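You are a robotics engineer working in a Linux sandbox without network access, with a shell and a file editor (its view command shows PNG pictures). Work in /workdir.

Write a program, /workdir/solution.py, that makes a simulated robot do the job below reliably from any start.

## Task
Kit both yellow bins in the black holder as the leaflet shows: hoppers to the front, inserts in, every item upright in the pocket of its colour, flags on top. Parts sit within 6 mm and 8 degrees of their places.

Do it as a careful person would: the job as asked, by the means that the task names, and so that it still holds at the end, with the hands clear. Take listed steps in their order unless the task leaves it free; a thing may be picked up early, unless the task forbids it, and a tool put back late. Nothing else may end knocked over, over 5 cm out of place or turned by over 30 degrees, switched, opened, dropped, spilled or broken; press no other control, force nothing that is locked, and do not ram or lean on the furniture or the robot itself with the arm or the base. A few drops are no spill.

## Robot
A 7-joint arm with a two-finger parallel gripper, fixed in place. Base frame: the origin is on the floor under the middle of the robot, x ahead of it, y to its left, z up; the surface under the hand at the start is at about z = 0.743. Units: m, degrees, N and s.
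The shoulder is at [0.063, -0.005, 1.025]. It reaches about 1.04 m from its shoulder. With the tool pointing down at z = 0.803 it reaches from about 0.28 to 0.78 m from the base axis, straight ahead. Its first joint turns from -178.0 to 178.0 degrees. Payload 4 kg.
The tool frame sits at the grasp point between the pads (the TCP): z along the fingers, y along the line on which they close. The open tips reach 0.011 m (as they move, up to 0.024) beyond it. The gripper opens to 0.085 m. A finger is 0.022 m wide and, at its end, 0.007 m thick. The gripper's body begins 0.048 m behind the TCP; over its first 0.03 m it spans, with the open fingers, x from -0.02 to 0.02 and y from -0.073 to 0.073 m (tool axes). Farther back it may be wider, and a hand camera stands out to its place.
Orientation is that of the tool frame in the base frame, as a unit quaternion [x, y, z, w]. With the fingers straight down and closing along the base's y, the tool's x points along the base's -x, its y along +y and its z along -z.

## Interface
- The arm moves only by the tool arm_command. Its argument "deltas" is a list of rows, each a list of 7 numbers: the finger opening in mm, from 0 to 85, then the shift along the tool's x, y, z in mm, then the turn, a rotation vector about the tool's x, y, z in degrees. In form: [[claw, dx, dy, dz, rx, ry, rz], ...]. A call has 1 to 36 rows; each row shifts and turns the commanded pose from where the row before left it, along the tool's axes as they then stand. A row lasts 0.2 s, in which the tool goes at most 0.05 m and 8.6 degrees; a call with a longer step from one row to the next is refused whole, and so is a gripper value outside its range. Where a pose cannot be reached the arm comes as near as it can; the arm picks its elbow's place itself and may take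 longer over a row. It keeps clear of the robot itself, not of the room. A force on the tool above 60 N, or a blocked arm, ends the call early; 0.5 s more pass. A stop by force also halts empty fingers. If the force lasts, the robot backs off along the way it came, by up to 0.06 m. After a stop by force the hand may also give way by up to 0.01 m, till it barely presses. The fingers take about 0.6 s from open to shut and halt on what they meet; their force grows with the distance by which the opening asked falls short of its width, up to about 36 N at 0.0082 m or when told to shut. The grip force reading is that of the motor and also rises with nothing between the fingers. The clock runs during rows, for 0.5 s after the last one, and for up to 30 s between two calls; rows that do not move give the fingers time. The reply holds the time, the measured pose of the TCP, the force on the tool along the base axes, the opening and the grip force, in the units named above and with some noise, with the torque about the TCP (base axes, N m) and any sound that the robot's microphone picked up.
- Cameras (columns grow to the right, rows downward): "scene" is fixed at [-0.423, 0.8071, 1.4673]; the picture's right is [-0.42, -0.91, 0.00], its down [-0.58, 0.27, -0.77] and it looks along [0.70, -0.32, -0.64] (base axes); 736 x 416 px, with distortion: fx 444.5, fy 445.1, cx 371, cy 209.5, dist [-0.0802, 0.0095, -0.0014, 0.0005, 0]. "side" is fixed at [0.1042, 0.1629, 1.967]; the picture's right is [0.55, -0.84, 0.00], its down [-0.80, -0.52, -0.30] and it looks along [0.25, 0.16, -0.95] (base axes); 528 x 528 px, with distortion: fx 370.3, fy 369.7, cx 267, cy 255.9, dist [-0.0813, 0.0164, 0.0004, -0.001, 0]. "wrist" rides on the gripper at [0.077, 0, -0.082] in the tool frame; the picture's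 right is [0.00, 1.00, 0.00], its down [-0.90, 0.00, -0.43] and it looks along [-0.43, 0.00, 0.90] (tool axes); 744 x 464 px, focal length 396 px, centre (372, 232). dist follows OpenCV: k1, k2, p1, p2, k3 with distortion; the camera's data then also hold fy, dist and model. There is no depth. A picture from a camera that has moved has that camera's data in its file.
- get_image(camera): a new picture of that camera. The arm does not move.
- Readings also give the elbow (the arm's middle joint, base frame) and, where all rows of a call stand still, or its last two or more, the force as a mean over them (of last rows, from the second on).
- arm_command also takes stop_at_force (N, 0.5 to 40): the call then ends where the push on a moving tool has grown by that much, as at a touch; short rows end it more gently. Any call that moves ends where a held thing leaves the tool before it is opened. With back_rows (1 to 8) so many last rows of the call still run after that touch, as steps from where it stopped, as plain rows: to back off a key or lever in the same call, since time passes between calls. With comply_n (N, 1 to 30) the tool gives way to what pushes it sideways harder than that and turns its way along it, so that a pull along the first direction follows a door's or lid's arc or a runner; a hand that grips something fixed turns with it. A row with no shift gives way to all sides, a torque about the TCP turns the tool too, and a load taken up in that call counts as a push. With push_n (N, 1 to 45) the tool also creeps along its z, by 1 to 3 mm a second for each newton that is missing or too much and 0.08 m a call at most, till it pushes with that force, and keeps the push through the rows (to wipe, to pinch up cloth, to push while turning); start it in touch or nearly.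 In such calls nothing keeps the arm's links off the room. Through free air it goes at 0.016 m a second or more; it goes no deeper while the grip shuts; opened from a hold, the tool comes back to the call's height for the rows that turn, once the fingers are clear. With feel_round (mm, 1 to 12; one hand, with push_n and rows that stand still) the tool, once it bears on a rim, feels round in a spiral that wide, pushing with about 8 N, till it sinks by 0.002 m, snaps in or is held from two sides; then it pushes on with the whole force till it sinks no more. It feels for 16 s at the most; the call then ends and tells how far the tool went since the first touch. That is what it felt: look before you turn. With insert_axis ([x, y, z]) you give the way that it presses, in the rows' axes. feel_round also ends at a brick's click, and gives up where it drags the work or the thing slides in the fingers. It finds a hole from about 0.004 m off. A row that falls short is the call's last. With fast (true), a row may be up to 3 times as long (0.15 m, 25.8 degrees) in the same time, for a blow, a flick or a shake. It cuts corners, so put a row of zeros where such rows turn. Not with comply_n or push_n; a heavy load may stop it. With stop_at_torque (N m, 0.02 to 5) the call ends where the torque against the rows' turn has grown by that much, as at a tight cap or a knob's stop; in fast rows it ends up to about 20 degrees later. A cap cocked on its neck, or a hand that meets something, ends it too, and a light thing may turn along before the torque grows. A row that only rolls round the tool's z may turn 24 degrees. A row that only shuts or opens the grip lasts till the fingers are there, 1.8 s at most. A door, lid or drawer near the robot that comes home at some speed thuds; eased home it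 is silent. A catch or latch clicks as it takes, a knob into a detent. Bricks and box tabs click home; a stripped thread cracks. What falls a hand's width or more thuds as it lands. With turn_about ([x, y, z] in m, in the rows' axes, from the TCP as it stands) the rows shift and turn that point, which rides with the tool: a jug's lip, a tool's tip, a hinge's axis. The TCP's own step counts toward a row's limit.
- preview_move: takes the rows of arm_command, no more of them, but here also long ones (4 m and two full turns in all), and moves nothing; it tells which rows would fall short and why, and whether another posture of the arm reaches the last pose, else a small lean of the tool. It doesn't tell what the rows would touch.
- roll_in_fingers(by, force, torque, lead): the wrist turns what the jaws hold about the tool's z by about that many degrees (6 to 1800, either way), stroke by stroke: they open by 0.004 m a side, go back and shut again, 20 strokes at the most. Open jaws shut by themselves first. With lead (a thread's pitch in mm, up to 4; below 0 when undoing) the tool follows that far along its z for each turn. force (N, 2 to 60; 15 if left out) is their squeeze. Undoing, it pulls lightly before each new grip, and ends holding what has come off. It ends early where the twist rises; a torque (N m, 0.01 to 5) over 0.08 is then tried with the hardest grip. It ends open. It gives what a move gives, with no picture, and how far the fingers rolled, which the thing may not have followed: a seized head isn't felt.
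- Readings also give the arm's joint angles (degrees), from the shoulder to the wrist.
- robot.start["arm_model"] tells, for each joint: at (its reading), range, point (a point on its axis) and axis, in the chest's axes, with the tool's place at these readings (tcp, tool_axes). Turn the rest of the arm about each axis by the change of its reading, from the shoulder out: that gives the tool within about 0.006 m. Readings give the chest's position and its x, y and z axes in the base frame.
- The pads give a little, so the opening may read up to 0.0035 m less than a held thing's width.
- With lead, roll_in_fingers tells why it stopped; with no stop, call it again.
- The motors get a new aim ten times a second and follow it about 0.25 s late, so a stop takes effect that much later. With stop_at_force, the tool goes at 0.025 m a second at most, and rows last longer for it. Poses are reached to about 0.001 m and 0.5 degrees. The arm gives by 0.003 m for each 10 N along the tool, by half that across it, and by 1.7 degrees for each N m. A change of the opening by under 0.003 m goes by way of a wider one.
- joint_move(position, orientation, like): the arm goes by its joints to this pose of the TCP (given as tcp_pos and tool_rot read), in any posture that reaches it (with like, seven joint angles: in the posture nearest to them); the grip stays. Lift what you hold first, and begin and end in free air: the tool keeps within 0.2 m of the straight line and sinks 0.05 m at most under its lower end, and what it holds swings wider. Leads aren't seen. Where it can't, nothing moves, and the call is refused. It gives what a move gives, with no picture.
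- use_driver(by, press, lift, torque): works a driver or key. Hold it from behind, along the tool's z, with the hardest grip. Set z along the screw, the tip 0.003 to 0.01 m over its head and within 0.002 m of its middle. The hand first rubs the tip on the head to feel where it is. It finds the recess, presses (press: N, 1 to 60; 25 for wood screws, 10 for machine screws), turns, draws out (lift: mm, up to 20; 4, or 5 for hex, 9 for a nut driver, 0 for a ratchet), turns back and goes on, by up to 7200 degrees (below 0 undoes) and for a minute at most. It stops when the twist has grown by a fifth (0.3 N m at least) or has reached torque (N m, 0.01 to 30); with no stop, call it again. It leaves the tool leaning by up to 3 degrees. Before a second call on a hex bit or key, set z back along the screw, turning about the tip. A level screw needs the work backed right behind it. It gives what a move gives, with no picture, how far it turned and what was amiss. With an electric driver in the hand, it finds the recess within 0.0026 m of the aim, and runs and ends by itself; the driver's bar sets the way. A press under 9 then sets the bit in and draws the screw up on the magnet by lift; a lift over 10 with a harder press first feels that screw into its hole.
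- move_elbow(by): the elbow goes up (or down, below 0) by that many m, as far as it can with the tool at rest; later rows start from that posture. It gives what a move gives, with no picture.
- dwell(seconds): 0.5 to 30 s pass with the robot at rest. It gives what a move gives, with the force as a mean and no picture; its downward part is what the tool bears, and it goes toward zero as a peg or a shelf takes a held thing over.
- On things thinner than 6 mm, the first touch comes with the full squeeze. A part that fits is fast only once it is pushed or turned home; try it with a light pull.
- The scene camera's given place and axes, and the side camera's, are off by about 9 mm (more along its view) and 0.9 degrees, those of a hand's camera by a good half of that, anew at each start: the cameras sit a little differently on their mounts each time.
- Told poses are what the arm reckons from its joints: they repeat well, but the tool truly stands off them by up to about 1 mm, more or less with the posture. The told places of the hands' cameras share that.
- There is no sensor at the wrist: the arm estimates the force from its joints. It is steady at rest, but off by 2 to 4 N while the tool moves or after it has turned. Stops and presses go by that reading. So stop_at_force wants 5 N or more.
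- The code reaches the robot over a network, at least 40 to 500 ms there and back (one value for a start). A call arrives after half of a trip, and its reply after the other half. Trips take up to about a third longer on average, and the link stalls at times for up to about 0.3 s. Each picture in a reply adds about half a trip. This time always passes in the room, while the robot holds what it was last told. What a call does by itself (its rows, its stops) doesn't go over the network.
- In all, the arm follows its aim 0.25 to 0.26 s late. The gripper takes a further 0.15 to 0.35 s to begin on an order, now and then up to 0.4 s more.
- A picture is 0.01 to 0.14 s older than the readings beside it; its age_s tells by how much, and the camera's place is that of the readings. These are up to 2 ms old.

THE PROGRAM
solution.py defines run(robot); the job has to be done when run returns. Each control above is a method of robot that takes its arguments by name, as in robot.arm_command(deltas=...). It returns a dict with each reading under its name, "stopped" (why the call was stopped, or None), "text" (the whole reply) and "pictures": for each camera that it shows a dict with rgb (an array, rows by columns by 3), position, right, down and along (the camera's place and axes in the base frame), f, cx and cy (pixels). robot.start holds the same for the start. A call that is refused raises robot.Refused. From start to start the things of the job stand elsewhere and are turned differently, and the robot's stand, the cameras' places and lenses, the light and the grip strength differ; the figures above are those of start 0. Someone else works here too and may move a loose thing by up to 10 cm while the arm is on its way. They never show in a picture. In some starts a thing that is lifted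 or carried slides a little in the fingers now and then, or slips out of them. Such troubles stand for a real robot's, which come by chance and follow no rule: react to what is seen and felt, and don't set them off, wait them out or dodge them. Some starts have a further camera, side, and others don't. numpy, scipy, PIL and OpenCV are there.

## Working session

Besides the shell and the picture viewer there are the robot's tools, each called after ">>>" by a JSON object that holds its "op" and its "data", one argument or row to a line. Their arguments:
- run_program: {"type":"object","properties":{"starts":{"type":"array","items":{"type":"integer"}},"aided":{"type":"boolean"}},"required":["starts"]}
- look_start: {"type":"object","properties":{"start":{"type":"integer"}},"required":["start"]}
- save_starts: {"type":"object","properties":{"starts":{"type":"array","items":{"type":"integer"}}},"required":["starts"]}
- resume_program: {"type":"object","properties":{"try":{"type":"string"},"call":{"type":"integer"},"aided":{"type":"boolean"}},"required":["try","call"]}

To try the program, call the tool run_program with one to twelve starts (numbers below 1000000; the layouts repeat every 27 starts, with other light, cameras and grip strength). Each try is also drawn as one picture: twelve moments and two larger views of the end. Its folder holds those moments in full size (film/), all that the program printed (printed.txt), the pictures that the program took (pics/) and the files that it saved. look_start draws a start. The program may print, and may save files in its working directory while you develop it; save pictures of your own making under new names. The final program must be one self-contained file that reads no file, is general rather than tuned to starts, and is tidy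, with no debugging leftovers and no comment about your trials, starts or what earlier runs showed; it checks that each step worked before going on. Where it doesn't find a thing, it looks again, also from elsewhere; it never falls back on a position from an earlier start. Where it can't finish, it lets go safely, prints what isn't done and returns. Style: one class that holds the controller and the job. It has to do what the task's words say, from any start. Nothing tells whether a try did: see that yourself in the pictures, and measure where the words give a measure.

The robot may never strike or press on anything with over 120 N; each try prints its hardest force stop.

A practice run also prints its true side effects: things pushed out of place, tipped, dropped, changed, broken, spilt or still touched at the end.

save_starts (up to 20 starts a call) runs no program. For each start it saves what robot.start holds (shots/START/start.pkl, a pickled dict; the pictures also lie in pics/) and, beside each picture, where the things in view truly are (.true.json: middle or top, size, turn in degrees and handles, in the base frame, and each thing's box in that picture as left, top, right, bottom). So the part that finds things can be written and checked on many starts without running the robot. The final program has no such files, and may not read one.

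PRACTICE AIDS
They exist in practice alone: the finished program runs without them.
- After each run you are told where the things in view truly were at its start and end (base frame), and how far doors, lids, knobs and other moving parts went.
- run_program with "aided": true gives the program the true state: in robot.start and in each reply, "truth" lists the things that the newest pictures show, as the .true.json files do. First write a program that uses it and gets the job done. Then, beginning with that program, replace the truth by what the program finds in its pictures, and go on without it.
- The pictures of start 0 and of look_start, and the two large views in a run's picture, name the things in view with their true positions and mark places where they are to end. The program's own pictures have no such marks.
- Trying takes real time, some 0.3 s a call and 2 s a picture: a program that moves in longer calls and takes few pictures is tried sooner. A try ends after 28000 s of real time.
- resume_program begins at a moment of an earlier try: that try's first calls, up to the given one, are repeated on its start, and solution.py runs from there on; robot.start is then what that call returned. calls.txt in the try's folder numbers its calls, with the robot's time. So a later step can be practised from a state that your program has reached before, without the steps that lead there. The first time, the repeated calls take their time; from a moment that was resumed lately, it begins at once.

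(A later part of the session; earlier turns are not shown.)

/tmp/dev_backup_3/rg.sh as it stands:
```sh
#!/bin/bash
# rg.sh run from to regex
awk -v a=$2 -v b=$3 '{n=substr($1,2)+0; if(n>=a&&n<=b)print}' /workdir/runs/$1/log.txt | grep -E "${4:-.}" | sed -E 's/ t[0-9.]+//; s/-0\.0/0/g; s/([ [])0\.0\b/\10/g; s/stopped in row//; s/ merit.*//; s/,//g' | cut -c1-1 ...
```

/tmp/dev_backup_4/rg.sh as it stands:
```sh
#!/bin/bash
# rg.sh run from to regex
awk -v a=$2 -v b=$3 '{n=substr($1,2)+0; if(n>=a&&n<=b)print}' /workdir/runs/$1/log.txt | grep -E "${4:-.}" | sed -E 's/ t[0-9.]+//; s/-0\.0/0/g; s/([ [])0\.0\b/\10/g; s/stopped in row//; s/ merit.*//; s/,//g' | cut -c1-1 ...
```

```bash
cd /workdir/dev; cat p3_vision.py
```

```text
    # ---------------------------------------------------------------- pictures

    def picture(self):
        """A new view: the wrist camera's picture, white-balanced, with the camera's told pose and the hand."""
        data = self.robot.get_image(camera="wrist")["pictures"]["wrist"]
        lens = np.array([[data["f"], 0, data["cx"]], [0, data.get("fy", data["f"]), data["cy"]], [0, 0, 1]])
        rgb = np.asarray(data["rgb"], np.float32)
        if self.grey is None:
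            self.grey = self.bench_grey(rgb)
        told = shift(*np.multiply(data["position"], 1000))
        told[:3, :3] = Rotation.from_matrix(np.transpose([data["right"], data["down"], data["along"]])).as_matrix()
        return SimpleNamespace(told=told, lens=lens, rgb=cv2.GaussianBlur(rgb / self.grey, (0, 0), .6), maps={},
                               hand=self.hand(told @ inv(self.mount), self.opening))

    @staticmethod
    def bench_grey(rgb):
        """The colour of the bench: the commonest of the nearly neutral tones that aren't dark."""
        pixels = cv2.blur(rgb, (5, 5))[::4, ::4].reshape(-1, 3)
        bright = pixels.max(1)
        pixels = pixels[(bright > .45 * np.percentile(bright, 85)) & (np.ptp(pixels, axis=1) < .24 * bright)]
        if len(pixels) < 50:
            return np.full(3, 140, np.float32)
        level = np.log(pixels.mean(1))
        steps = np.linspace(level.min(), level.max(), 40)
        counts = np.abs(level[:, None] - steps) < .13
        return np.median(pixels[counts[:, counts.sum(0).argmax()]], axis=0)

    @staticmethod
    def likeness(view, colour):
        """For each pixel, from 0 to 1, how much it looks like this colour."""
        if colour not in view.maps:
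            hue, saturation, value = cv2.split(cv2.cvtColor(view.rgb, cv2.COLOR_RGB2HSV))
            if colour == "black":
                like = ramp(value, .9, .5) * ramp(saturation * value, .2, .1)
            elif colour == "pale black":
                like = ramp(value, 1.25, 1) * ramp(saturation, .32, .18)
            elif colour == "white":
                like = ramp(value, .4, .65) * ramp(saturation, .32, .18)
            elif colour == "bright":
                like = ramp(value, 1.05, 1.25) * ramp(saturation, .32, .18)
            elif colour == "glint":
                usual = cv2.medianBlur(np.clip(100 * value, 0, 255).astype(np.uint8), 31) / 100
                like = ramp(cv2.blur(np.abs(value - usual) / (usual + .1), (3, 3)), .05, .25) * ramp(saturation, .6, .3)
            elif colour == "steel":
                like = .7 + .3 * ramp(saturation, .5, .25)
            else:
                centre, tolerance, low, high = COLOURS[colour.split()[-1]]
                if colour.startswith("pale"):
                    centre, tolerance, low = centre - 4, tolerance + 14, .16
                like = (ramp(np.abs(wrap(hue - centre)), 1.3 * tolerance, .7 * tolerance) * ramp(value, .08, .2)
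                        * ramp(saturation, .5 * low, low) * ramp(saturation, high + .12, high))
            view.maps[colour] = like.astype(np.float32)
        return view.maps[colour]

    def eye(self, view):
        return view.told @ self.correction

    @staticmethod
    def pixels(view, points):
        """Where points, given in the camera's frame, show in the picture."""
        scaled = points @ view.lens.T
        return scaled[:, :2] / np.maximum(scaled[:, 2:], 1)

    @staticmethod
    def cast(starts, rays, things):
        """For each ray the depth, the thing's number (or -1) and the colour of what it meets first."""
        depth, owner, colour = np.full(len(rays), np.inf), np.full(len(rays), -1), np.full(len(rays), "", "U12")
        for number, thing in enumerate(things):
            origin = np.broadcast_to(apply(inv(thing.pose), starts), rays.shape)
            way = rays @ thing.pose[:3, :3]
            unit = way / norm(way, axis=1, keepdims=True)
            for part in thing.solids:
                to_centre = part.centre - origin
                near = np.flatnonzero((to_centre ** 2).sum(1) - (to_centre * unit).sum(1) ** 2 < part.radius ** 2)
                if not len(near):
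                    continue
                slope = way[near] @ part.planes[:, :3].T + 1e-12
                cross = -(origin[near] @ part.planes[:, :3].T + part.planes[:, 3]) / slope
                enter = np.where(slope < 0, cross, -np.inf).max(1)
                hit = (enter > 0) & (enter < np.where(slope > 0, cross, np.inf).min(1)) & (enter < depth[near])
                depth[near[hit]], owner[near[hit]], colour[near[hit]] = enter[hit], number, part.colour
        return depth, owner, colour

    def outline(self, thing, view):
        """Points on those outlines of a thing that should show, their normals in the picture and colours."""
        eye = self.eye(view)
        to_eye = inv(eye) @ thing.pose
        points, normals, colours = [np.zeros((0, 3))], [np.zeros((0, 2))], []
        for part in thing.solids[:2] if thing.kind == "hand" else thing.solids:
            seen = apply(to_eye, part.points)
            if seen[:, 2].min() < 20:
                continue
            corners = self.pixels(view, seen)
            ring = cv2.convexHull(corners.astype(np.float32), returnPoints=False)[:, 0]
            sides = corners[np.roll(ring, -1)] - corners[ring]
            lengths = norm(sides, axis=1) + 1e-9
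            stops = np.arange(1, lengths.sum(), max(3.5, lengths.sum() / 130))
            side = np.searchsorted(lengths.cumsum(), stops)
            rest = ((lengths.cumsum()[side] - stops) / lengths[side])[:, None]
            points.append(rest * part.points[ring[side]] + (1 - rest) * part.points[np.roll(ring, -1)[side]])
            normals.append(sides[side, ::-1] * (1, -1) / lengths[side, None])
            colours += [part.colour] * len(side)
        points, normals, colours = np.vstack(points), np.vstack(normals), np.array(colours, "U12")
        seen = apply(to_eye, points)
        at = self.pixels(view, seen)
        shown = ((at > 5) & (at < np.array(view.rgb.shape[1::-1]) - 6)).all(1)
        points, normals, colours, seen, at = (values[shown] for values in (points, normals, colours, seen, at))
        beside = np.vstack([at + step * normals for step in (-1, 1.2, 4)])
        rays = np.c_[beside, np.ones(len(beside))] @ (eye[:3, :3] @ inv(view.lens)).T
        scene = [thing] + self.known(thing) + ([] if thing.kind == "hand" else [view.hand])
        depth, owner, colour = (values.reshape(3, -1) for values in self.cast(eye[:3, 3], rays, scene))
        shown = (owner[0] == 0) & (colour[0] == colours)
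        shown &= ((colour[1:] != colours) & (depth[1:] > .97 * seen[:, 2])).all(0)
        return points[shown], normals[shown], colours[shown], at[shown]

    def edges(self, thing, view, reach):
        """Seeks the thing's outline in the picture, up to `reach` pixels from where it should be."""
        points, normals, colours, at = self.outline(thing, view)
        match = SimpleNamespace(points=points, normals=normals, view=view, target=np.zeros(0), miss=np.zeros(0),
                                weight=np.zeros(0))
        if not len(points):
            return match
        steps = np.arange(-reach - 3, reach + 3.1, .5)
        grid = (at[:, None] + steps[:, None] * normals[:, None]).astype(np.float32)
        tones = cv2.remap(view.rgb, grid, None, cv2.INTER_CUBIC, borderMode=cv2.BORDER_REPLICATE)
        like = np.zeros(tones.shape[:2], np.float32)
        for colour in set(colours):
            own = colours == colour
            for shade, share in ((colour, 1), ("pale " + colour, .55))[:1 + (colour in COLOURS)]:
                found = cv2.remap(self.likeness(view, shade), grid[own], None, cv2.INTER_LINEAR,
                                  borderMode=cv2.BORDER_REPLICATE)
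                like[own] = np.maximum(like[own], share * found)
        slope = norm(tones[:, 6:-4] - tones[:, 4:-6], axis=2)
        before, contrast, after = slope[:, :-2], slope[:, 1:-1], slope[:, 2:]
        inside, outside = (like[:, :-12] + like[:, 3:-9]) / 2, (like[:, 12:] + like[:, 9:-3]) / 2
        if thing is self.held:
            inside = .5 + inside / 2
        distinct = np.array([{"white": .3, "steel": .3, "inner yellow": .3, "black": .62}.get(c, .8) for c in colours])
        weight = inside * (1 - distinct[:, None] * outside) * ramp(contrast, .02, .07)
        weight *= (contrast >= before) & (contrast > after)
        score = weight * np.sqrt(contrast) * np.exp(-.7 * (steps[6:-6] / reach) ** 2)
        best = np.arange(len(at)), score.argmax(1)
        peak = (after[best] - before[best]) / np.maximum(2 * contrast[best] - after[best] - before[best], 1e-6)
        match.miss = steps[6:-6][best[1]] + np.clip(peak, -1, 1) / 4
        match.target = (at * normals).sum(1) + match.miss
        match.weight = weight[best]
        return match

    def agreement(self, thing, views):
        """The share of the thing's outline that the pictures bear out, and the count of its points."""
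        good = []
        for view in views:
            slack = np.clip(view.lens[0, 0] / norm(middle(thing) - view.told[:3, 3]), 1.5, 2.5)
            match = self.edges(thing, view, 3)
            good += list((match.weight > .25) & (np.abs(match.miss) < slack))
        return sum(good) / (len(good) + (20 if len(views) > 1 else 5)), len(good)

    def misfit(self, match, pose, correction=np.eye(4)):
        seen = apply(inv(self.eye(match.view) @ correction) @ pose, match.points)
        return (self.pixels(match.view, seen) * match.normals).sum(1) - match.target

    @staticmethod
    def solve(errors, weights, start, spread, scale):
        """Robust least squares on `errors(x)`, with x held near zero by its expected `spread`."""
        x = np.array(start, float)
        base = errors(x)
        slopes = np.transpose([(errors(x + step) - base) / .01 for step in .01 * np.eye(len(x))])
        prior = 1 / np.square(spread)
        for _ in range(6):
            error = base + slopes @ (x - start)
            weighted = slopes.T * weights / (1 + (error / scale) ** 2) ** 2 / scale ** 2
            x -= np.linalg.solve(weighted @ slopes + np.diag(prior), weighted @ error + prior * x)
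        return x

    def fit(self, thing, views, spread=RESTING, pivot=None, reaches=(10, 6, 3, 2)):
        """Moves a thing's model, in the axes of `pivot`, onto its outlines. Returns the agreement."""
        pivot = shift(*middle(thing)) if pivot is None else pivot
        relative = inv(pivot) @ thing.pose
        step, spread = np.zeros(7), np.r_[spread, .7]
        for reach in reaches:
            matches = [self.edges(thing, view, reach) for view in views]

            def errors(x):
                pose, halo = pivot @ to_pose(x[:6]) @ relative, x[6]
                return np.concatenate([self.misfit(match, pose) for match in matches]) + halo

            step = self.solve(errors, np.concatenate([match.weight for match in matches]) / 4, step, spread, .6 * reach)
            thing.pose = pivot @ to_pose(step[:6]) @ relative
        return self.agreement(thing, views)[0]

    def calibrate(self, things, views, reaches):
        """Fits the wrist camera's mount, the bench's height and the places of things on it, all together."""
        def moved(thing, x, number):
            dx, dy, yaw = x[7 + 3 * number:10 + 3 * number]
            return thing.pose @ shift(dx, dy, x[6]) @ turn(z=yaw)

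        for reach in reaches:
            matches = [(n, self.edges(thing, view, reach)) for n, thing in enumerate(things) for view in views]
            fingers = [self.edges(view.hand, view, 2 * reach) for view in views if reach < 8]

            def errors(x):
                poses, mount = [moved(thing, x, n) for n, thing in enumerate(things)], to_pose(x[:6])
                return np.concatenate([self.misfit(match, poses[n], mount) for n, match in matches]
                                      + [self.misfit(match, match.view.hand.pose, mount) / 2 for match in fingers])

            weights = np.concatenate([match.weight for _, match in matches] + [match.weight for match in fingers])
            spread = np.r_[5, 5, 5, .5, .5, .5, 3, np.full(3 * len(things), 20)]
            step = self.solve(errors, weights / 4, np.zeros(len(spread)), spread, .6 * reach)
            self.correction = self.correction @ to_pose(step[:6])
            self.table += step[6]
            for number, thing in enumerate(things):
                thing.pose = moved(thing, step, number)

    # ---------------------------------------------------------------- finding things

    def probes(self, thing, rest):
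        """Points with colours and weights that tell a resting thing from above: on it, and just beside it."""
        wire = apply(rest, thing.wire)
        low, high = wire.min(0) - 13, wire.max(0) + 13
        pitch = max(1.5, (high - low)[:2].max() / 110)
        grid = np.array(list(product(np.arange(low[0], high[0], pitch), np.arange(low[1], high[1], pitch), [high[2]])))
        body = SimpleNamespace(pose=rest, solids=thing.solids)
        depth, owner, colours = self.cast(grid, np.tile([0., 0, -1], (len(grid), 1)), [body])
        on = owner == 0
        top = grid[on] - np.outer(depth[on], (0, 0, 1))
        colours = np.array([{"white": "bright", "steel": "glint"}.get(colour, colour) for colour in colours[on]])
        distance, nearest = cKDTree(top[:, :2]).query(grid[:, :2])
        random = np.random.default_rng(0)
        beside = random.choice(np.flatnonzero((distance > 5) & (distance < 12)), 30)
        probes = [(np.r_[grid[i, :2], top[nearest[i], 2]], colours[nearest[i]], -.7 / 30) for i in beside]
        if thing.kind == "cartridge":
            collar = np.flatnonzero((colours != "black") & (apply(inv(rest), top)[:, 2] > 90))
            probes += [(top[i], "black", -.4 / 12) for i in random.choice(collar, 12)]
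        painted = np.ones(len(top), bool)
        for ring in thing.solids[2:] if thing.kind == "insert" else ():
            walls = ring.planes[np.abs(ring.planes[:, 2]) < .5]
            painted &= (apply(inv(rest), top) @ walls[:, :3].T + walls[:, 3]).max(1) > -4
        present = sorted(set(colours))
        for colour in present:
            chosen = random.choice(np.flatnonzero(painted & (colours == colour)), 10 + 40 // len(present))
            probes += [(top[i], colour, 1 / len(chosen) / len(present)) for i in chosen]
        if thing.kind in ("can", "cartridge", "bottle", "carton") and thing.colour != "white":
            probes += [(top[i] * (.7, .7, 0) + (0, 0, share * wire[:, 2].max()), thing.colour, 1 / 24)
                       for share in (.1, .35, .6) for i in random.choice(len(top), 8)]
        return probes

    def plan_view(self, views, colour, plane, size):
        """The mean likeness to a colour over a grid, whose cell (u, v) lies at `plane` @ (u, v, 0, 1)."""
        total, count = np.zeros(size[::-1], np.float32), np.zeros(size[::-1], np.float32)
        for view in views:
            to_eye = inv(self.eye(view))
            if "free" not in view.maps:
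                free = np.ones(view.rgb.shape[:2], np.float32)
                for part in view.hand.solids[:8]:
                    paint(free, self.pixels(view, apply(to_eye @ view.hand.pose, part.points)), 0)
                view.maps["free"] = cv2.erode(free, np.ones((9, 9)))
            warp = view.lens @ (to_eye @ plane)[:3, [0, 1, 3]]
            free, like = (cv2.warpPerspective(image, warp, size, flags=cv2.INTER_LINEAR | cv2.WARP_INVERSE_MAP)
                          for image in (view.maps["free"], self.likeness(view, colour)))
            total += free * like
            count += free
        return total / np.maximum(count, min(len(views), 1.5))

    def candidates(self, thing, views, centre, extent, rest, taken):
        """Yields likely places for a thing that rests like `rest`, near the frame `centre` and not on those `taken`."""
        cell = 3
        probes = self.probes(thing, rest)
        radius = max(norm(point[:2]) for point, _, _ in probes)
        border = int(radius / cell) + 2
        width, height = (int(2 * half / cell) for half in extent)
        corner = centre @ shift(-extent[0], -extent[1])
        maps = {}
        for point, colour, _ in probes:
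            level = round(point[2] / 5)
            if (colour, level) not in maps:
                plane = corner @ shift(-border * cell, -border * cell, 5 * level) @ np.diag([cell, cell, 1, 1])
                maps[colour, level] = self.plan_view(views, colour, plane, (width + 2 * border, height + 2 * border))
        upright = lean(rest) < 1
        period = 180 if upright and thing.kind in ("carton", "flag", "flag rack", "anchor rack", "holder") else 360
        yaws = [0] if upright and thing.kind in RADIUS else np.arange(0, period, np.clip(400 // radius, 3, 10))
        best, best_yaw = np.full((height, width), -1, np.float32), np.zeros((height, width))
        for yaw in yaws:
            score = np.zeros_like(best)
            cells = (apply(turn(z=yaw), [point for point, _, _ in probes])[:, :2] / cell).round().astype(int) + border
            for (u, v), (point, colour, weight) in zip(cells, probes):
                cv2.scaleAdd(maps[colour, round(point[2] / 5)][v:v + height, u:u + width], weight, score, score)
            best_yaw[score > best] = yaw
            np.maximum(best, score, out=best)
        if self.holder.pose is not None:
            x, y = np.subtract(BENCH_HALF, 0 if upright else 25)
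            bench = apply(inv(corner) @ self.holder.pose @ shift(*BENCH_MIDDLE), list(product((-x, x), (-y, y), [0])))
            best *= paint(np.zeros_like(best), bench / cell, 1)
        for other in taken:
            paint(best, apply(inv(corner) @ other.pose, other.wire) / cell, -1)
        for u, v in peaks(best, max(.1, .5 * best.max()), 7):
            yield corner @ shift(u * cell, v * cell) @ turn(z=best_yaw[v, u])

    def margin(self, thing):
        """How far a thing's middle is from the bench's edge."""
        return (BENCH_HALF - np.abs(apply(inv(self.holder.pose), middle(thing))[:2] - BENCH_MIDDLE)).min()

    def stable(self, thing):
        """Whether a thing can be where its model is: over the bench, borne by something and sunk into nothing."""
        height = apply(thing.pose, thing.wire)[:, 2].min() - self.table
        gaps = [(self.distance(thing, [other]), other) for other in self.known(thing, self.leaflet)]
        holed = ("holder", "insert", thing.kind + " rack") if lean(thing.pose) < 30 else ()
        sunk = any(gap < -4 and other.kind not in holed for gap, other in gaps)
        borne = min(height, *(gap for gap, _ in gaps)) < 5 and self.margin(thing) > lean(thing.pose) / 6
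        return borne and not sunk and height > -3

    def find(self, thing, views, centre, extent, postures=(np.eye(4),), least=.45, spread=RESTING):
        """Searches the views for a thing and takes a pose that agrees better than `least`. Returns the agreement."""
        best, best_pose = least, thing.pose
        twins = {"bin": [shift(y=-23) @ turn(z=180)], "carton": [turn(z=90)]}.get(thing.kind, [])
        reaches = (16, 12, 8, 5, 3, 2) if thing.high[0] > 55 or spread is LOOSE else (9, 6, 4, 3, 2)
        taken = [other for other in self.known(thing, self.racks.get(thing.kind))
                 if spread is RESTING or other.name == thing.name]
        for rest in postures:
            turns = [np.eye(4)] + (twins if lean(rest) < 45 else [turn(z=180)])
            for pose in islice(self.candidates(thing, views, centre, extent, rest, taken), 8 - 2 * len(turns)):
                for twin in turns:
                    thing.pose = pose @ twin @ rest
                    score = self.fit(thing, views, spread, reaches=reaches)
                    if score > best and (thing.last is None or self.stable(thing)):
                        best, best_pose = score, thing.pose
                if best > (SURE if thing.last is None else CERTAIN):
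                    thing.pose = best_pose
                    return best
        thing.pose = best_pose
        return best

    def tell_ends(self, thing, views):
        """Turns the model of a can or carton end for end if its pale marks show at the other end."""
        def paleness(pose):
            tones = [0]
            for view in views:
                eye, points = self.eye(view), apply(pose, MARKS[thing.kind])
                depth = self.cast(eye[:3, 3], points - eye[:3, 3], self.known() + [view.hand])[0]
                at = self.pixels(view, apply(inv(eye), points[depth > .998])).round().astype(int)
                tones += [view.rgb[v, u].min() for u, v in at if 0 <= v < len(view.rgb) and 0 <= u < len(view.rgb[0])]
            return np.mean(tones)

        thing.pose = max((thing.pose, thing.pose @ shift(z=thing.high[2]) @ turn(y=180)), key=paleness)
```

```bash
cd /workdir/dev; head -c 29000 p4_job.py
```

```text
    # ---------------------------------------------------------------- looking around

    def look(self, point, yaw, tilt=25, distance=500):
        """Aims the wrist camera at a point, as nearly as asked. Returns the view in a list, or an empty one."""
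        for more, aside in sorted(product((0, 10, 20, 30, -15), range(-90, 91, 15)),
                                  key=lambda change: abs(change[0]) + .4 * abs(change[1])):
            turned = downward(yaw + aside, tilt + more)
            tool = self.raised(shift(*point - apply(turned @ self.mount, (0, 0, distance))) @ turned)
            if self.distance(self.hand(tool, self.gap), self.known()) > 15 and self.travel(tool):
                return [self.picture()]
        return []

    def find_holder(self):
        """Looks about for the holder, and then straight at what may be it, until it shows plainly."""
        holder = self.holder
        for azimuth in sorted((45, 20, -10, -45, 80), key=lambda angle: abs(angle - .7 * bearing(self.tool[:2, 3]))):
            centre = turn(z=azimuth) @ shift(520, 0, self.table)
            for _ in range(3):
                views, holder.pose = self.look(centre[:3, 3], bearing(centre[:2, 3])), None
                score = self.find(holder, views, centre, (330, 330), least=.25, spread=LEVEL)
                if holder.pose is None:
                    break
                holder.pose[2, 3] = self.table
                if score > SURE and norm((holder.pose - centre)[:2, 3]) < 90:
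                    if holder.pose[:2, 1] @ holder.pose[:2, 3] < 0:
                        holder.pose = holder.pose @ shift(y=-8) @ turn(z=180)
                    holder.done = True
                    return views
                centre = holder.pose
        raise RuntimeError("the holder isn't to be seen")

    def sweep(self, stations):
        """Views of the bench from some stations (x, y, yaw, tilt) in the holder's frame."""
        self.fingers(OPEN)
        heading = bearing(self.holder.pose[:2, 1])
        return [view for x, y, yaw, tilt in stations
                for view in self.look(apply(self.holder.pose, (x, y, 0)), heading + yaw, tilt)]

    def find_standing(self, things, views):
        """Searches the whole bench for those of the things that aren't known yet."""
        centre = self.holder.pose @ shift(*BENCH_MIDDLE)
        for thing in things:
            rack = self.racks.get(thing.kind)
            if thing.pose is not None or rack and rack.pose is None:
                continue
            if rack:
                self.find(thing, views, rack.pose, (60, 15), [shift(z=RACK_FLOOR)], least=.3)
            elif thing.kind == "bin":
                self.find(thing, views, centre @ shift(400 * np.sign(thing.seat[0, 3])), (300, 360))
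            else:
                self.find(thing, views, centre, BENCH_HALF)

    def survey(self):
        """Finds everything on the bench, and with it how the wrist camera sits on its mount."""
        views = self.find_holder() + self.sweep(STATIONS[0])
        self.calibrate([self.holder], views, (24, 16, 10, 5))
        self.find_standing(self.inserts, views)
        self.calibrate(self.known(), views, (5, 3, 2))
        order = self.bins + self.things
        self.find_standing(order, views)
        for stations in STATIONS[1:]:
            if len(self.known()) < len(self.things):
                more = self.sweep(stations)
                self.find_standing(order, more)
                views += more
                self.find_standing(order, views)
        self.calibrate(self.known(self.leaflet), views, (3, 2, 2))

    def lose(self, thing):
        thing.last, thing.pose, thing.done = thing.pose, None, False

    def shows(self, thing, views):
        """Whether the views show a thing where its model is, or very near."""
        return self.fit(thing, views, NUDGED, reaches=(4, 2)) > (.52 if thing.kind == "bin" else .3)

    def recheck(self, views):
        """Forgets the places of loose things that should show in these views but don't."""
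        fixed = [self.holder, self.leaflet] + [part.parent for part in self.parts if part.done]
        for thing in self.known(*fixed):
            if self.agreement(thing, views)[1] > 60 and not self.shows(thing, views):
                self.lose(thing)

    def locate(self, thing, views, centre, extent):
        """Searches views for a lost thing: where it was, standing elsewhere, lying, or propped on something."""
        score, rack = .5, self.racks.get(thing.kind)
        if thing.last is not None:
            thing.pose = thing.last
            score = self.fit(thing, views, reaches=(4, 2)) + .1
            if self.seated(thing) and self.shows(thing, views):
                score = max(score, SURE)
            if score < .6 or not self.stable(thing):
                score, thing.pose = .5, None
        if score < CERTAIN and rack and rack.pose is not None:
            racked = [shift(z=RACK_FLOOR)] + rests(thing, (90, 180), rack.high[2:])
            score = self.find(thing, views, rack.pose, (75, 30), racked, score)
        if score < CERTAIN:
            flat = rests(thing, {"anchor": (0, 87), "flag": (0, 90, 180)}.get(thing.kind, (0, 90)))
            score = self.find(thing, views, centre, extent, flat, score)
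        if score < SURE:
            propped = rests(thing, (20,)) if thing.high[0] > 55 else rests(thing, (90, 0, 60, 30), (20, 39, 0))
            self.find(thing, views, centre, extent, propped, score + .1, LOOSE)
        if thing.pose is not None and thing.kind in MARKS:
            self.tell_ends(thing, views)

    def search(self, thing):
        """Looks for a lost thing, and for what else has moved: around its last place, then all over the bench."""
        rounds = [(stations, shift(*BENCH_MIDDLE), BENCH_HALF) for stations in STATIONS]
        if thing.last is not None:
            x, y, _ = apply(inv(self.holder.pose), middle(posed(thing, thing.last)))
            rounds.insert(0, ([(x, y, yaw, tilt) for yaw, tilt in ALL_ROUND], shift(x, y), (260, 260)))
        for stations, centre, extent in rounds:
            views = self.sweep(stations)
            self.recheck(views)
            for lost in self.things if views else ():
                if lost.pose is None and (lost is thing or lost.last is not None):
                    self.locate(lost, views, self.holder.pose @ centre, extent)
            if thing.pose is not None:
                return
        thing.last = None

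    # ---------------------------------------------------------------- planning

    @staticmethod
    def holds(thing, tilt, depth):
        """The ways to hold a thing with this tilt to its axis: the tool's pose in its frame, and the width."""
        length, places = HOLDS[thing.kind]
        sine, cosine = np.sin(np.radians(abs(tilt))), np.cos(np.radians(tilt))
        if depth:
            length, places = (depth - 5 * abs(cosine) - 6 * (1 - sine)) / sine, LYING_HOLDS[thing.kind]
        holds = [(shift(x, y, tips + length * cosine + 9 * sine) @ downward(yaw + side, tilt)
                  @ shift(z=length - finger_reach(width)), width)
                 for x, y, tips, yaw, width in places for side in (0, 180)]
        if depth and thing.kind == "flag":
            holds += [(shift(z=21) @ turn(y=90) @ shift(z=-31) @ grip, 40) for grip, _ in holds]
        return holds

    def access(self, thing, pose, grip, gap):
        """The tool's way up from a thing at `pose`, first straight, then back if need be, and its merit; or None."""
        body, tool = posed(thing, pose), pose @ grip
        low = self.joints(tool) if tool[2, 2] < -.3 and abs(tool[2, 1]) < .6 else None
        if low is None or any(norm(to_step(inv(place.pose @ place.grip) @ tool)) < 16 for place in self.blocked):
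            return None
        hand, others = self.hand(tool, gap), self.known(thing)
        if apply(tool, hand.wire)[:, 2].min() < self.table + 1.5 or self.distance(hand, [body], 1) < 1:
            return None
        room = self.distance(hand, others, 10)
        rise = np.array([0, 0, 1]) - tool[2, 1] * tool[:3, 1]
        clear = shift(*LIFT * rise) @ tool
        inward = turn(z=bearing(self.shoulder - apply(tool, (0, 0, -WRIST_TO_TCP))))[:3, 0]
        for back in (0, 20, 40, 60, 80) if room >= 1 and self.joints(clear) is not None else ():
            above = shift(*back * inward) @ self.raised(tool, [body])
            high = self.joints(above)
            if high is None or np.abs(low - high).max() > 75:
                continue
            for at in np.linspace(clear, above, 6 if back else 3):
                bodies = [posed(hand, at)] + [posed(thing, at @ inv(grip))] * (back > 0)
                room = min(self.distance(one, others, room) for one in bodies)
            merit = room - .02 * np.abs(low[[4, 6]]).sum() - .1 * norm(tool[:2, 3] - middle(body)[:2])
            merit -= .05 * back + 40 * abs(tool[2, 1]) + .01 * norm((pose - thing.pose)[:2, 3])
            place = SimpleNamespace(pose=pose, grip=grip, gap=gap, rise=rise, above=above, merit=merit, final=False)
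            return place if room >= 1 else None
        return None

    def plans(self, thing, goals, steepest=180, source=None):
        """Yields ways to take a thing from where it is, or from `source`, to one of the goals; upright holds first."""
        spins = range(0, 360, 15 if thing.kind in RADIUS else 180 if thing.kind in ("carton", "flag") else 360)
        starts = [(thing.pose if source is None else source) @ turn(z=spin) for spin in spins]
        depths, tilts = (DEPTHS, LYING_TILTS) if lies(thing, starts[0]) else ((0,), TILTS)
        tilts = sorted({sign * tilt for tilt in tilts for sign in (1, -1) if tilt <= steepest}, key=abs)
        for cant, depth, tilt in product(CANTS if thing.kind == "bin" else (0,), depths, tilts):
            for grip, width in self.holds(thing, tilt, depth):
                grip, gap = canted(grip, cant), width + (10 if depth else 18) + cant / 2
                start = best_of(self.access(thing, pose, grip, gap) for pose in starts)
                goal = start and best_of(self.access(thing, pose, grip, width + 7 + cant / 2) for pose in goals)
                if goal:
                    merit = start.merit + goal.merit - .3 * abs(tilt) + .05 * tilt - .3 * width * (thing.kind == "flag")
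                    yield SimpleNamespace(thing=thing, tilt=tilt, depth=depth, cant=cant, width=width,
                                          start=start, goal=goal, merit=merit)

    def plan(self, thing, goals, steepest=180):
        """The best of the first ways to take a thing to one of the goals, or None."""
        def early(way):
            return (way.depth, way.cant) == (first.depth, first.cant) and abs(way.tilt) <= abs(first.tilt) + 20

        ways = self.plans(thing, goals, steepest)
        first = next(ways, None)
        return best_of([first, *takewhile(early, ways)])

    def stages(self, thing):
        """Poses within easy reach where a thing can be set down upright and out of the way, to be taken anew."""
        rack = self.racks.get(thing.kind)
        if rack:
            slots = product((-SLOTS[thing.kind], SLOTS[thing.kind]), range(0, 360, 30 if thing.kind in RADIUS else 180))
            poses = [rack.pose @ shift(x, 0, RACK_FLOOR) @ turn(z=yaw) for x, yaw in slots if rack.pose is not None]
            return [pose for pose in poses if self.distance(posed(thing, pose), self.known(thing, rack)) > 6]
        if thing.kind == "bin":
            backwards = self.holder.pose @ thing.seat @ shift(y=-14) @ turn(z=180)
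            if self.distance(posed(thing, backwards), self.known(thing, self.holder)) > 6:
                return [backwards] + self.free_spots(thing)
        return self.free_spots(thing)

    def free_spots(self, thing, rest=np.eye(4)):
        """Resting poses on the bench, in each turn those with most room that aren't far from the thing."""
        cell, corner = 5, self.holder.pose @ shift(*np.subtract(BENCH_MIDDLE, BENCH_HALF))
        free = np.pad(np.ones([2 * half // cell - 3 for half in BENCH_HALF[::-1]], np.uint8), 2)
        for other in self.known(thing) + [posed(one, self.holder.pose @ one.seat) for one in self.bins]:
            paint(free, apply(inv(corner) @ other.pose, other.wire) / cell, 0)
        room = cell * cv2.distanceTransform(free, cv2.DIST_L2, 5)
        spots = apply(corner, np.dstack([*np.indices(free.shape)[::-1] * cell, 0 * free]))[..., :2]
        reach = norm(spots - self.shoulder[:2], axis=2)
        room_needed = np.where((reach > 360) & (reach < 680 + thing.high[1]), 15, np.inf)
        poses = []
        for yaw in range(0, 360, 30):
            turned = turn(z=yaw) @ rest
            left = cv2.erode(room, paint(np.zeros((71, 71), np.uint8), apply(turned, thing.wire) / cell + 35, 1))
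            merit = (left >= room_needed) * (200 + np.minimum(left, 60) - norm(spots - middle(thing)[:2], axis=2) / 15)
            best = islice(peaks(merit, max(0, merit.max() - 30), 12), 6)
            poses += [corner @ shift(u * cell, v * cell) @ turned for u, v in best]
        return poses

    def route(self, thing):
        """A plan that brings a thing to its seat, or to a spot from where it can be brought there; or None."""
        seat = [thing.parent.pose @ thing.seat]
        plan = self.plan(thing, seat, 45)
        if not plan:
            stages = [pose for pose in self.stages(thing) if any(self.plans(thing, seat, 30, pose))]
            plan = self.plan(thing, stages) or self.plan(thing, seat)
            if not plan and lies(thing, thing.pose):
                spots = [pose for rest in rests(thing, (90,)) for pose in self.free_spots(thing, rest)[::2]]
                plan = self.plan(thing, [pose for pose in spots if any(self.plans(thing, stages + seat, 60, pose))])
        if plan:
            plan.goal.final = plan.goal.pose is seat[0]
        return plan

    def clearing(self, thing, plan):
        """A plan for an item that the seated thing would hit or shut in, or that keeps the hand from it; or None."""
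        waiting = [item for item in self.items if item.pose is not None and not item.done and item is not thing]
        start, thing.pose = thing.pose, thing.parent.pose @ thing.seat
        close = [item for item in waiting if self.distance(thing, [item], 40) < 40]
        close = [item for item in close if self.distance(thing, [item]) < 5 or not self.plan(item, self.stages(item))]
        thing.pose = start
        for item in () if plan or close else [item for item in waiting if self.distance(thing, [item], 150) < 150]:
            start, item.pose = item.pose, None
            if self.route(thing):
                close.append(item)
            item.pose = start
        return next(filter(None, (self.plan(item, self.stages(item)) for item in close)), None)

    def drag_plan(self, thing):
        """A way to draw a fallen thing towards the open under the shut finger tips, or None."""
        others, top = self.known(thing), middle(thing) + (0, 0, 200)
        top[2] -= min(200, self.cast(top, np.array([[0., 0, -1]]), [thing])[0][0])
        least = min(0, self.distance(thing, others)) - 1
        ways = []
        for angle in (-20, 0, 20, 160, 180, 200) if thing.kind in RADIUS else range(0, 360, 20):
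            way = DRAG * turn(z=bearing(thing.pose[:2, 2]) + angle)[:3, 0]
            path = [posed(thing, shift(*share * way) @ thing.pose) for share in (0, .3, .65, 1)]
            if self.margin(path[-1]) > 50 and all(self.distance(body, others) > least for body in path):
                merit = self.distance(path[-1], others, 100) - .3 * abs(norm(middle(path[-1]) - self.shoulder) - 600)
                ways.append(SimpleNamespace(way=way, path=path, merit=merit))
        for plan in sorted(ways, key=lambda way: -way.merit):
            for tilt, yaw in product((0, 20, -20, 40), range(0, 360, 15)):
                grip = inv(thing.pose) @ shift(*top + (0, 0, 8)) @ downward(yaw, tilt) @ shift(z=-finger_reach(0))
                if all(self.access(thing, body.pose, grip, 0) for body in plan.path):
                    plan.start = self.access(thing, thing.pose, grip, 0)
                    return plan
        return None

    # ---------------------------------------------------------------- handling

    @staticmethod
    def seated(thing):
        if thing.parent is None or thing.parent.pose is None:
            return False
        off = inv(thing.parent.pose @ thing.seat) @ thing.pose
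        twist = {"bin": 1, "insert": 1, "carton": 2, "flag": 2}.get(thing.kind, 0) * bearing(off[:2, 0])
        return norm(off[:3, 3]) < 4.5 and lean(off) < 6 and abs(wrap(twist)) < 10

    def pick(self, thing, plan):
        """Comes down on a thing, looking at it on the way, grips it and lifts it."""
        start = plan.start
        self.fingers(start.gap)
        if not self.travel(start.above):
            self.blocked.append(start)
            raise RuntimeError(f"{thing.name}: the arm has no free way there")
        thing.pose = start.pose
        for height, options in ((LIFT, {}), (0, {"stop_at_force": 8})):
            self.confirm(thing, start.pose, .35)
            if not self.move(shift(*height * start.rise) @ thing.pose @ start.grip, **options):
                self.blocked.append(start)
                self.lose(thing)
                raise RuntimeError(f"{thing.name}: the hand was stopped on the way down")
        self.confirm(thing, start.pose, .15)
        self.fingers(max(0, plan.width - (10 if thing.high[0] > 55 or plan.depth else 7)))
        if abs(self.opening - plan.width) > 3.5:
            self.fingers(start.gap)
            self.lose(thing)
            raise RuntimeError(f"{thing.name}: not gripped as meant")
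        self.held, self.grip, thing.width = thing, self.gripped(thing, start.grip), self.opening
        self.move(shift(*LIFT * start.rise) @ self.tool, 12)
        self.move(start.above)

    def confirm(self, thing, expected, least):
        """Measures where a thing stands, if a new picture shows it, and makes sure that it hasn't been moved."""
        before, views = thing.pose, [self.picture()]
        if self.agreement(thing, views)[1] < 30:
            return
        if self.fit(thing, views) < least or norm(middle(thing) - middle(posed(thing, expected))) > 7:
            thing.pose = before
            self.lose(thing)
            raise RuntimeError(f"{thing.name}: not where it was")

    def gripped(self, thing, grip):
        """The tool's pose in the frame of a thing that the jaws have centred and squared, and that sags in them."""
        step = to_step(inv(thing.pose @ grip) @ self.tool) * (1, 0, 1, 0, 1, 0)
        return canted(grip, SAG * abs(grip[:3, 3] @ grip[:3, 1])) @ to_pose(step)

    def aim(self, thing, place):
        """Sees where the seat is and how the held thing has slid or swung. Returns the tool's pose in its frame."""
        view = self.picture()
        tool, pads = view.hand.pose, shift(z=5)
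        best, best_pose = .25, tool @ inv(self.grip)
        for slide, swing in product(SLIDES, SWINGS):
            if thing.kind == "bin":
                grip, spreads = canted(self.grip, swing), [HANGING]
            else:
                grip, spreads = self.grip @ pads @ turn(y=swing) @ inv(pads), [SLIDING, SWINGING]
            for spread in spreads:
                thing.pose = shift(z=-slide) @ tool @ inv(grip)
                score = self.fit(thing, [view], spread, tool @ pads, (12, 8, 5, 3, 2))
                score -= .1 * bool(slide or swing) + .02 * (spread is SWINGING)
                if score > best:
                    best, best_pose = score, thing.pose
            if best > SURE:
                break
        thing.pose = best_pose
        if place.final:
            self.fit(thing.parent, [view], NUDGED, reaches=(6, 4, 2))
            place.pose = thing.parent.pose @ thing.seat
        return inv(thing.pose) @ tool

    def lower(self, thing, place, aside):
        """Aims the held thing at its place, or a little beside it, and lowers it. Tells whether it is down."""
        grip = self.aim(thing, place)
        tool = shift(*aside) @ place.pose @ grip
        self.move(shift(z=LIFT) @ tool, stop_at_force=10)
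        if self.reply["stopped"] or norm((inv(self.aim(thing, place)) - inv(grip))[:3, 3]) > 6.5 + norm(aside):
            return False
        slid = max(0, (tool - place.pose @ self.grip)[2, 3])
        self.move(shift(z=LIFT - 12) @ tool, stop_at_force=10)
        self.move(shift(z=-2 - slid) @ tool, 5, stop_at_force=14)
        return self.tool[2, 3] - tool[2, 3] < 8

    def put(self, thing, place):
        """Carries the held thing over a place, sets it down, lets it go and looks at it. Tells if it is down."""
        if not self.travel(place.above):
            return False
        across = self.tool[:3, 1]
        for x, y in TRIES:
            if self.lower(thing, place, x * np.cross((0, 0, 1), across) + y * across):
                break
            self.move(shift(z=LIFT) @ self.tool, 15)
            self.move(place.above)
        else:
            return False
        self.let_go(place.gap)
        self.move(place.above)
        thing.pose = place.pose
        thing.done = place.final
        if not self.shows(thing, [self.picture()]):
            self.lose(thing)
        return True

    def let_go(self, gap):
        thing, self.held = self.held, None
        thing.pose = self.tool @ inv(self.grip)
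        self.fingers(gap)
        self.move(shift(z=LIFT) @ self.tool, 15)

    def withdraw(self):
        """Eases down whatever is still held until it bears, lets it go, and takes the hand up clear."""
        try:
            if self.held:
                thing = self.held
                height = apply(self.tool @ inv(self.grip), thing.wire)[:, 2].min() - self.table
                self.move(shift(z=-height) @ self.tool, 10, stop_at_force=8)
                self.let_go(thing.width + 7)
                self.lose(thing)
            self.move(self.raised(self.tool))
        except (RuntimeError, self.robot.Refused) as trouble:
            print(f"Withdrawing: {trouble}")

    def drag(self, thing, plan):
        """Presses lightly on a fallen thing and draws it along the bench."""
        self.fingers(0)
        if not self.travel(plan.start.above):
            self.blocked.append(plan.start)
            raise RuntimeError(f"{thing.name}: the arm has no free way there")
        if self.move(thing.pose @ plan.start.grip, stop_at_force=8):
            self.move(shift(z=-14) @ self.tool, 2, stop_at_force=6)
            if self.reply["stopped"]:
                self.move(shift(*plan.way) @ self.tool, 5, push_n=7, insert_axis=(-self.tool[2, :3]).tolist())
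        self.move(shift(z=PASSING_HEIGHT) @ self.tool)
        self.lose(thing)

    def transfer(self, thing, plan):
        """Moves a thing as planned. Where that fails, it goes back to where it came from."""
        self.pick(thing, plan)
        if not self.put(thing, plan.goal):
            self.blocked.append(plan.goal)
            self.put(thing, plan.start)
            raise RuntimeError(f"{thing.name}: couldn't be set down there")

    def deliver(self, thing):
        """Brings a thing to its seat; it is sought, freed, stood up and taken anew as need be."""
        self.blocked = []
        for _ in range(9):
            try:
                for one in self.things:
                    if one.pose is None and (one is thing or one.last is not None):
                        self.search(one)
                if thing.pose is None:
                    print(f"{thing.name}: not to be seen")
                    return
                thing.done = thing.done or self.seated(thing)
                if thing.done:
                    return
                plan = self.route(thing)
                plan = self.clearing(thing, plan) or plan
                if plan:
                    self.transfer(plan.thing, plan)
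                elif lies(thing, thing.pose) and (plan := self.drag_plan(thing)):
                    self.drag(thing, plan)
                else:
                    print(f"{thing.name}: no way to take it")
                    return
            except (RuntimeError, self.robot.Refused) as trouble:
                print(trouble)
                self.withdraw()

    def work(self):
        """Does the leaflet's steps in order. Only in the last round does it go on past a step that isn't complete."""
        try:
            self.survey()
            for last_round in (False, False, True):
                for step in (self.bins, self.inserts, self.items, self.flags):
                    for thing in step:
                        if thing.parent.done:
                            self.deliver(thing)
                    if not last_round and not all(thing.done for thing in step):
                        break
                self.recheck(self.sweep([(0, 0, yaw, tilt) for yaw, tilt in ALL_ROUND]))
                if all(thing.done for thing in self.parts):
                    print("Both kits are complete.")
                    return
        except Exception as trouble:
            print(f"Stopping: {trouble}")
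            self.withdraw()
        print("Not done:", ", ".join(thing.name for thing in self.parts if not thing.done))


def run(robot):
    Kitter(robot).work()
```

```bash
cd /workdir/dev; ./rg.sh 024_start23 388 445 | cut -c1-135 | head -90; cat t26.py; cat tail_log.py
```

```text
#388 aim pink carton 0.69 moved [-33.6 0.2 10.2 0.1 17.9 0] err [0 -15.5 20.3 -0.3 18.2 34.0]
#389 move lower False  2: force [1.1 2.5 88.7 0.3 -14.2 -0.2] F [0 1.4 -2.2] 28.0
#390 move put True  [-1.1 0.4 0 -0.4 0.6 0.1] F [1.4 0.9 -3.2] 28.0
#391 move put True  [0.5 0.8 -0.2 0.2 0.3 -0.2] F [1.2 0.4 -1.2] 28.0
#392 aim pink carton 0.62 moved [-33.6 0.1 10.3 0.1 18.0 0] err [0.4 -17.1 19.6 -0.1 17.9 35.0]
#393 move lower False  2: force [1.0 6.1 88.0 0.1 -14.2 -0.3] F [-1.4 0.7 -3.2] 28.0
#394 move put True  [-0.5 -0.5 0.3 0.2 0.7 0] F [0.3 1.5 -3.6] 28.0
#395 move put True  [0.1 0.6 -0.3 -0.1 0.1 0.2] F [-1.3 0.1 -2.5] 28.0
#396 aim pink carton 0.62 moved [-33.8 0 10.3 0 18.0 0] err [0.1 -17.7 18.6 0.5 18.1 37.0]
#397 move lower False  2: force [0.5 -0.9 86.1 0.1 -14.1 0] F [0.4 0.8 -2.6] 28.0
#398 move put True  [-0.1 0 0.5 -0.3 0.5 0] F [0.8 -0.8 -3.0] 28.0
#399 move put True  [-0.5 0.4 0.4 -0.2 0 0.1] F [0.3 0.3 -2.5] 28.0
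#400 aim pink carton 0.59 moved [-33.1 0.1 10.0 0 17.8 0] err [0.4 -20.3 17.7 -0.3 18.0 39.0]
#401 move lower False  2: force [2.7 2.4 86.2 0.1 -14.1 -0.1] F [-0.1 -1.4 -2.4] 28.0
#402 move put True  [-0.5 0.1 1.0 0.1 0.6 0] F [-0.3 0.1 -1.9] 28.0
#403 move put True  [0 -0.1 0.4 0 -0.2 0.1] F [-0.3 0.4 -1.6] 28.0
#404 aim pink carton 0.54 moved [-34.5 -0.1 6.1 0 18.0 0] err [0 -19.5 13.8 0.6 18.4 40.0]
#405 move lower False  2: force [-1.5 1.9 80.6 0.2 -14.2 -0.1] F [0.6 -1.2 -2.0] 28.0
#406 move put True  [-0.6 0.2 -0.2 -0.3 0.6 0.5] F [0.7 0 -2.6] 28.0
#407 move put True  [0.1 0.3 -0.2 0.1 -0.1 -0.2] F [0.7 -0.5 -1.1] 28.0
#409 aim pink carton 0.44 moved [-9.0 -0.3 -17.6 -0.1 5.0 -0.1] err [26.4 -18.9 -8.6 -0.2 5.4 42.0]
#410 move lower True  [0.5 -0.9 0.1 -0.1 0.3 -0.2] F [-0.8 0.4 -1.7] 28.0
#411 aim pink carton 0.43 moved [-34.1 -0.2 -14.9 0 18.0 -0.1] err [17.7 -11.7 -6.7 0.3 12.7 36.0]
#412 move put True  [-0.8 0.1 0.2 0.1 0 0] F [-0.1 -1.1 -3.1] 28.0
#413 move put True  [0 0.2 -0.5 0.1 0.2 0] F [-1.3 0.3 -1.4] 28.0
#414 aim pink carton 0.35 moved [-1.1 0.1 1.1 0.1 0.2 0] err [29.1 -20.7 10.6 0 0.3 41.0]
#415 move lower True  [0.2 0.5 0.4 0.1 -0.2 0] F [-0.7 0.2 -2.5] 28.0
#416 aim pink carton 0.46 moved [-33.4 0 10.5 0 18.0 0] err [18.0 -11.9 17.0 0 18.0 41.0]
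#417 move put True  [0.1 -0.6 -0.1 0 0 0] F [-0.9 0.1 -2.5] 28.0
#418 move put True  [-0.3 0.7 -0.1 0.1 0.2 0] F [-0.1 -0.5 -2.3] 28.0
#419 aim pink carton 0.31 moved [-0.1 -0.1 0.9 0 -0.2 0] err [29.2 -20.6 9.7 0 0.2 41.0]
#420 move lower True  [-0.7 -0.1 -0.3 -0.1 -0.3 0] F [-0.4 -0.1 -1.6] 28.0
#421 aim pink carton 0.47 moved [-33.7 -0.1 10.9 0 18.0 0] err [17.8 -12.5 16.9 -0.1 18.4 42.0]
#422 move put True  [0.2 0.2 0.4 0 0 0] F [-0.3 -1.0 -1.8] 28.0
#423 move put True  [-0.2 0.1 0.2 0 -0.1 0.1] F [0 0.7 -1.6] 28.0
#424 aim pink carton 0.49 moved [-9.3 -0.3 -17.9 -0.1 5.0 -0.1] err [25.8 -18.9 -8.9 -0.1 5.3 41.0]
#425 move lower True  [0.3 -0.7 -0.6 0 0.4 0] F [0.6 -0.8 -1.0] 28.0
#426 aim pink carton 0.4 moved [-33.0 0 10.3 0 18.0 0] err [16.4 -11.8 18.4 0 12.6 36.0]
#427 move put True  [0.2 -0.3 0.2 0 0 0] F [0.8 -1.7 -3.5] 28.0
#428 move put True  [0 0.3 0.2 0 -0.3 -0.2] F [-0.4 -1.4 -3.4] 28.0
#429 aim pink carton 0.38 moved [-33.3 0 10.2 0 18.0 0] err [17.4 -12.3 16.7 0.2 18.4 41.0]
#430 move lower True  [-0.1 -0.1 -0.5 0.1 -0.2 0.1] F [1.3 -0.4 -0.2] 28.0
#431 aim pink carton 0.17 moved [0 0 0 0 0 0] err [25.7 -18.2 20.5 -0.2 17.8 23.0]
#432 move put True  [0.7 0.3 0.6 -0.1 0.1 0] F [1.9 -0.1 -1.3] 28.0
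#433 move put True  [-0.3 -0.2 -0.4 -0.2 0.2 -0.1] F [-0.1 -0.6 0] 28.0
#434 aim pink carton 0.45 moved [-33.7 -0.1 10.7 0 18.0 0] err [17.3 -11.9 16.8 0.1 18.0 41.0]
#435 move lower True  [-0.1 0.2 0 0.3 0 0.2] F [0.8 0.4 -2.3] 28.0
#436 aim pink carton 0.13 moved [0 0 0 0 0 0] err [26.2 -18.3 20.7 -0.2 18.0 23.0]
#437 move put True  [0.4 0.1 -0.2 -0.1 -0.1 0] F [0.5 1.5 -2.7] 28.0
#438 move put True  [0.1 0.8 0.3 -0.1 0.3 -0.1] F [0.8 1.3 -1.7] 28.0
#438 SAY pink carton: couldn't be set down there
#439 move withdraw True  [-2.6 -0.7 0.7 0 -1.2 -0.4] F [-4.2 -0.4 2.5] 28.0
#440 SOUND heard: thud
#440 fingers 35.0 35.2 0.1 
#441 move let_go True  [1.2 0.6 -1.9 0.3 1.0 0.6] F [-0.4 -0.4 -0.7] 35.2
#441 LOSE withdraw pink carton [6.7 -9.2 -26.1 0.4 1.1 23.0]
#442 move withdraw True  [-0.3 -0.5 0.5 0.1 0 0] F [-0.6 -0.9 -1.3] 35.2
#443 fingers 85.0 85.2 0 
from common import *
F=[]
for a in sys.argv[1:]:
    run,c=a.split(':');k,v,s=at(run,int(c));t=k.held;k.picture=lambda:v
    g=k.aim(t,SimpleNamespace(final=True));print(a,to_step(k.grip@inv(g)).round(1),k.agreement(t,[v]),true_err(k,t,s['truth']))
    im=draw(k,v,[t,t.parent],2)[230:,400:1100];F.append(f'/tmp/c{len(F)}.png');cv2.imwrite(F[-1],im)
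os.system('python3 mont.py 3 0.8 n '+' '.join(F))

import pickle,time,sys,traceback
class Spy:
    def __init__(s,robot): s.r=robot;s.start=robot.start;s.Refused=robot.Refused;s.truth=robot.start.get('truth');s.n=0;s.pics=0
    def __getattr__(s,name):
        def f(**kw):
            try: o=getattr(s.r,name)(**kw)
            except s.Refused as e: s.k.log('REFUSED',name,np.round(s.k.reply['joint angles']).tolist(),np.round(kw.get('like',[])).tolist(),str(e));raise
            s.n+=1
            if name=='get_image': s.truth=o.get('truth');s.pics+=1
            return o
        return f
class Dev(Kitter):
    def __init__(s,robot):
        s.f=open('log.txt','w');s.quiet=0;s.t0=time.time();super().__init__(robot)
    def log(s,*a): print(f"#{s.robot.n} t{s.reply['time']}",*a,file=s.f,flush=True)
    def err(s,t): return str(true_err(s,t,s.robot.truth) or '').replace(',','')
    def dump(s,name): pickle.dump(dict(poses=[t.pose for t in s.things],correction=s.correction,table=s.table,grey=s.grey,done=[t.done for t in s.things],lasts=[t.last for t in s.things]),open(name+'.pkl','wb'))
    def picture(s):
        v=super().picture();v.n=s.robot.n;s.v=v;pickle.dump(dict(poses=[t.pose for t in s.things],correction=s.correction,table=s.table,grey=s.grey,done=[t.done for t in s.things],lasts=[t.last for t in s.things],opening=s.opening,tool=s.tool,truth=s.robot.truth,grip=s.grip,held=s.held and [t is s.held for t in s.things].index(True),call=s.robot.n,pic=s.robot.pics),open('states.pkl','ab'));return v
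    def find(s,t,*a,**k):
        s.quiet+=1;r=super().find(t,*a,**k);s.quiet-=1;s.log('find',t.name,None if t.pose is None else round(r,2),s.err(t));return r
    def fit(s,t,views,*a,**k):
        p=t.pose;r=super().fit(t,views,*a,**k)
        if not s.quiet:
            s.log('fit',sys._getframe(1).f_code.co_name,t.name,round(r,2),'moved',str(to_step(inv(p)@t.pose).round(1).tolist()).replace(',',''),'err',s.err(t))
            cv2.imwrite(f'v{views[0].n:03d}.jpg',draw(s,views[0],[t]+([s.held] if s.held else [])))
        return r
    def aim(s,t,place):
        s.quiet+=1;r=super().aim(t,place);s.quiet-=1;v=s.v
        s.log('aim',t.name,round(s.agreement(t,[v])[0],2),'moved',str(to_step(s.grip@inv(r)).round(1).tolist()).replace(',',''),'err',s.err(t));cv2.imwrite(f'v{v.n:03d}.jpg',draw(s,v,[t,t.parent]));return r
    def drag(s,t,plan): s.log('DRAG',t.name,plan.way.round(),middle(t).round());super().drag(t,plan)
    def move(s,goal,*a,**k):
        r=super().move(goal,*a,**k);s.log('move',sys._getframe(1).f_code.co_name,r,(s.reply['stopped'] or '').replace('the force on the tool changed by as much as was asked','force').split('; the commanded')[0],str(np.r_[(s.tool-goal)[:3,3],to_step(inv(goal)@s.tool)[3:]].round(1).tolist()).replace(',',''),'F',s.reply['wrist_force'],round(s.opening,1));return r
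    def fingers(s,g): super().fingers(g);s.log('fingers',g,round(s.opening,1),s.reply['grasp_force'],s.reply['stopped'] or '')
    def read(s,r):
        h=s.held
        try: super().read(r)
        except RuntimeError:
            s.picture();s.log('SLIP',h.name,r['stopped'],'tool',s.tool[:3,3].round(),[(t['name'],t['centre'],t['tilt']) for t in s.robot.truth or [] if t['tilt']>3]);raise
        for l in r['text'].splitlines():
            if any(w in l.lower() for w in('sound','heard','thud','click')): s.log('SOUND',l)
    def lose(s,t): s.log('LOSE',sys._getframe(1).f_code.co_name,t.name,s.err(t));super().lose(t)
    def pick(s,t,plan):
        s.log('PICK',t.name,'tilt',plan.tilt,'at',plan.goal.grip[:2,3].round(),'w',plan.width,'depth',plan.depth,'cant',plan.cant,'z',round(plan.goal.grip[2,3]),'lean',round(lean(t.pose)),'final',plan.goal.final,'merit',round(plan.start.merit),round(plan.goal.merit),'real',round(time.time()-s.t0));return super().pick(t,plan)
    def deliver(s,t):
        try: super().deliver(t)
        except Exception: s.log(traceback.format_exc());raise
    def survey(s):
        super().survey();s.log('SURVEY',to_step(s.correction).round(2),round(s.table,1),'missing',[t.name for t in s.things if t.pose is None],'real',round(time.time()-s.t0));s.dump('survey')
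def run(robot):
    k=Dev(Spy(robot));k.robot.k=k
    import builtins
    def pr(*a,**kw):
        builtins.print(*a,**kw)
        if not kw: k.log('SAY',*a)
    globals()['print']=pr
    try: k.work()
    except Exception as e: k.log(traceback.format_exc());print('CRASH',repr(e))
    finally: k.dump('end');k.log('END real',round(time.time()-k.t0))
```

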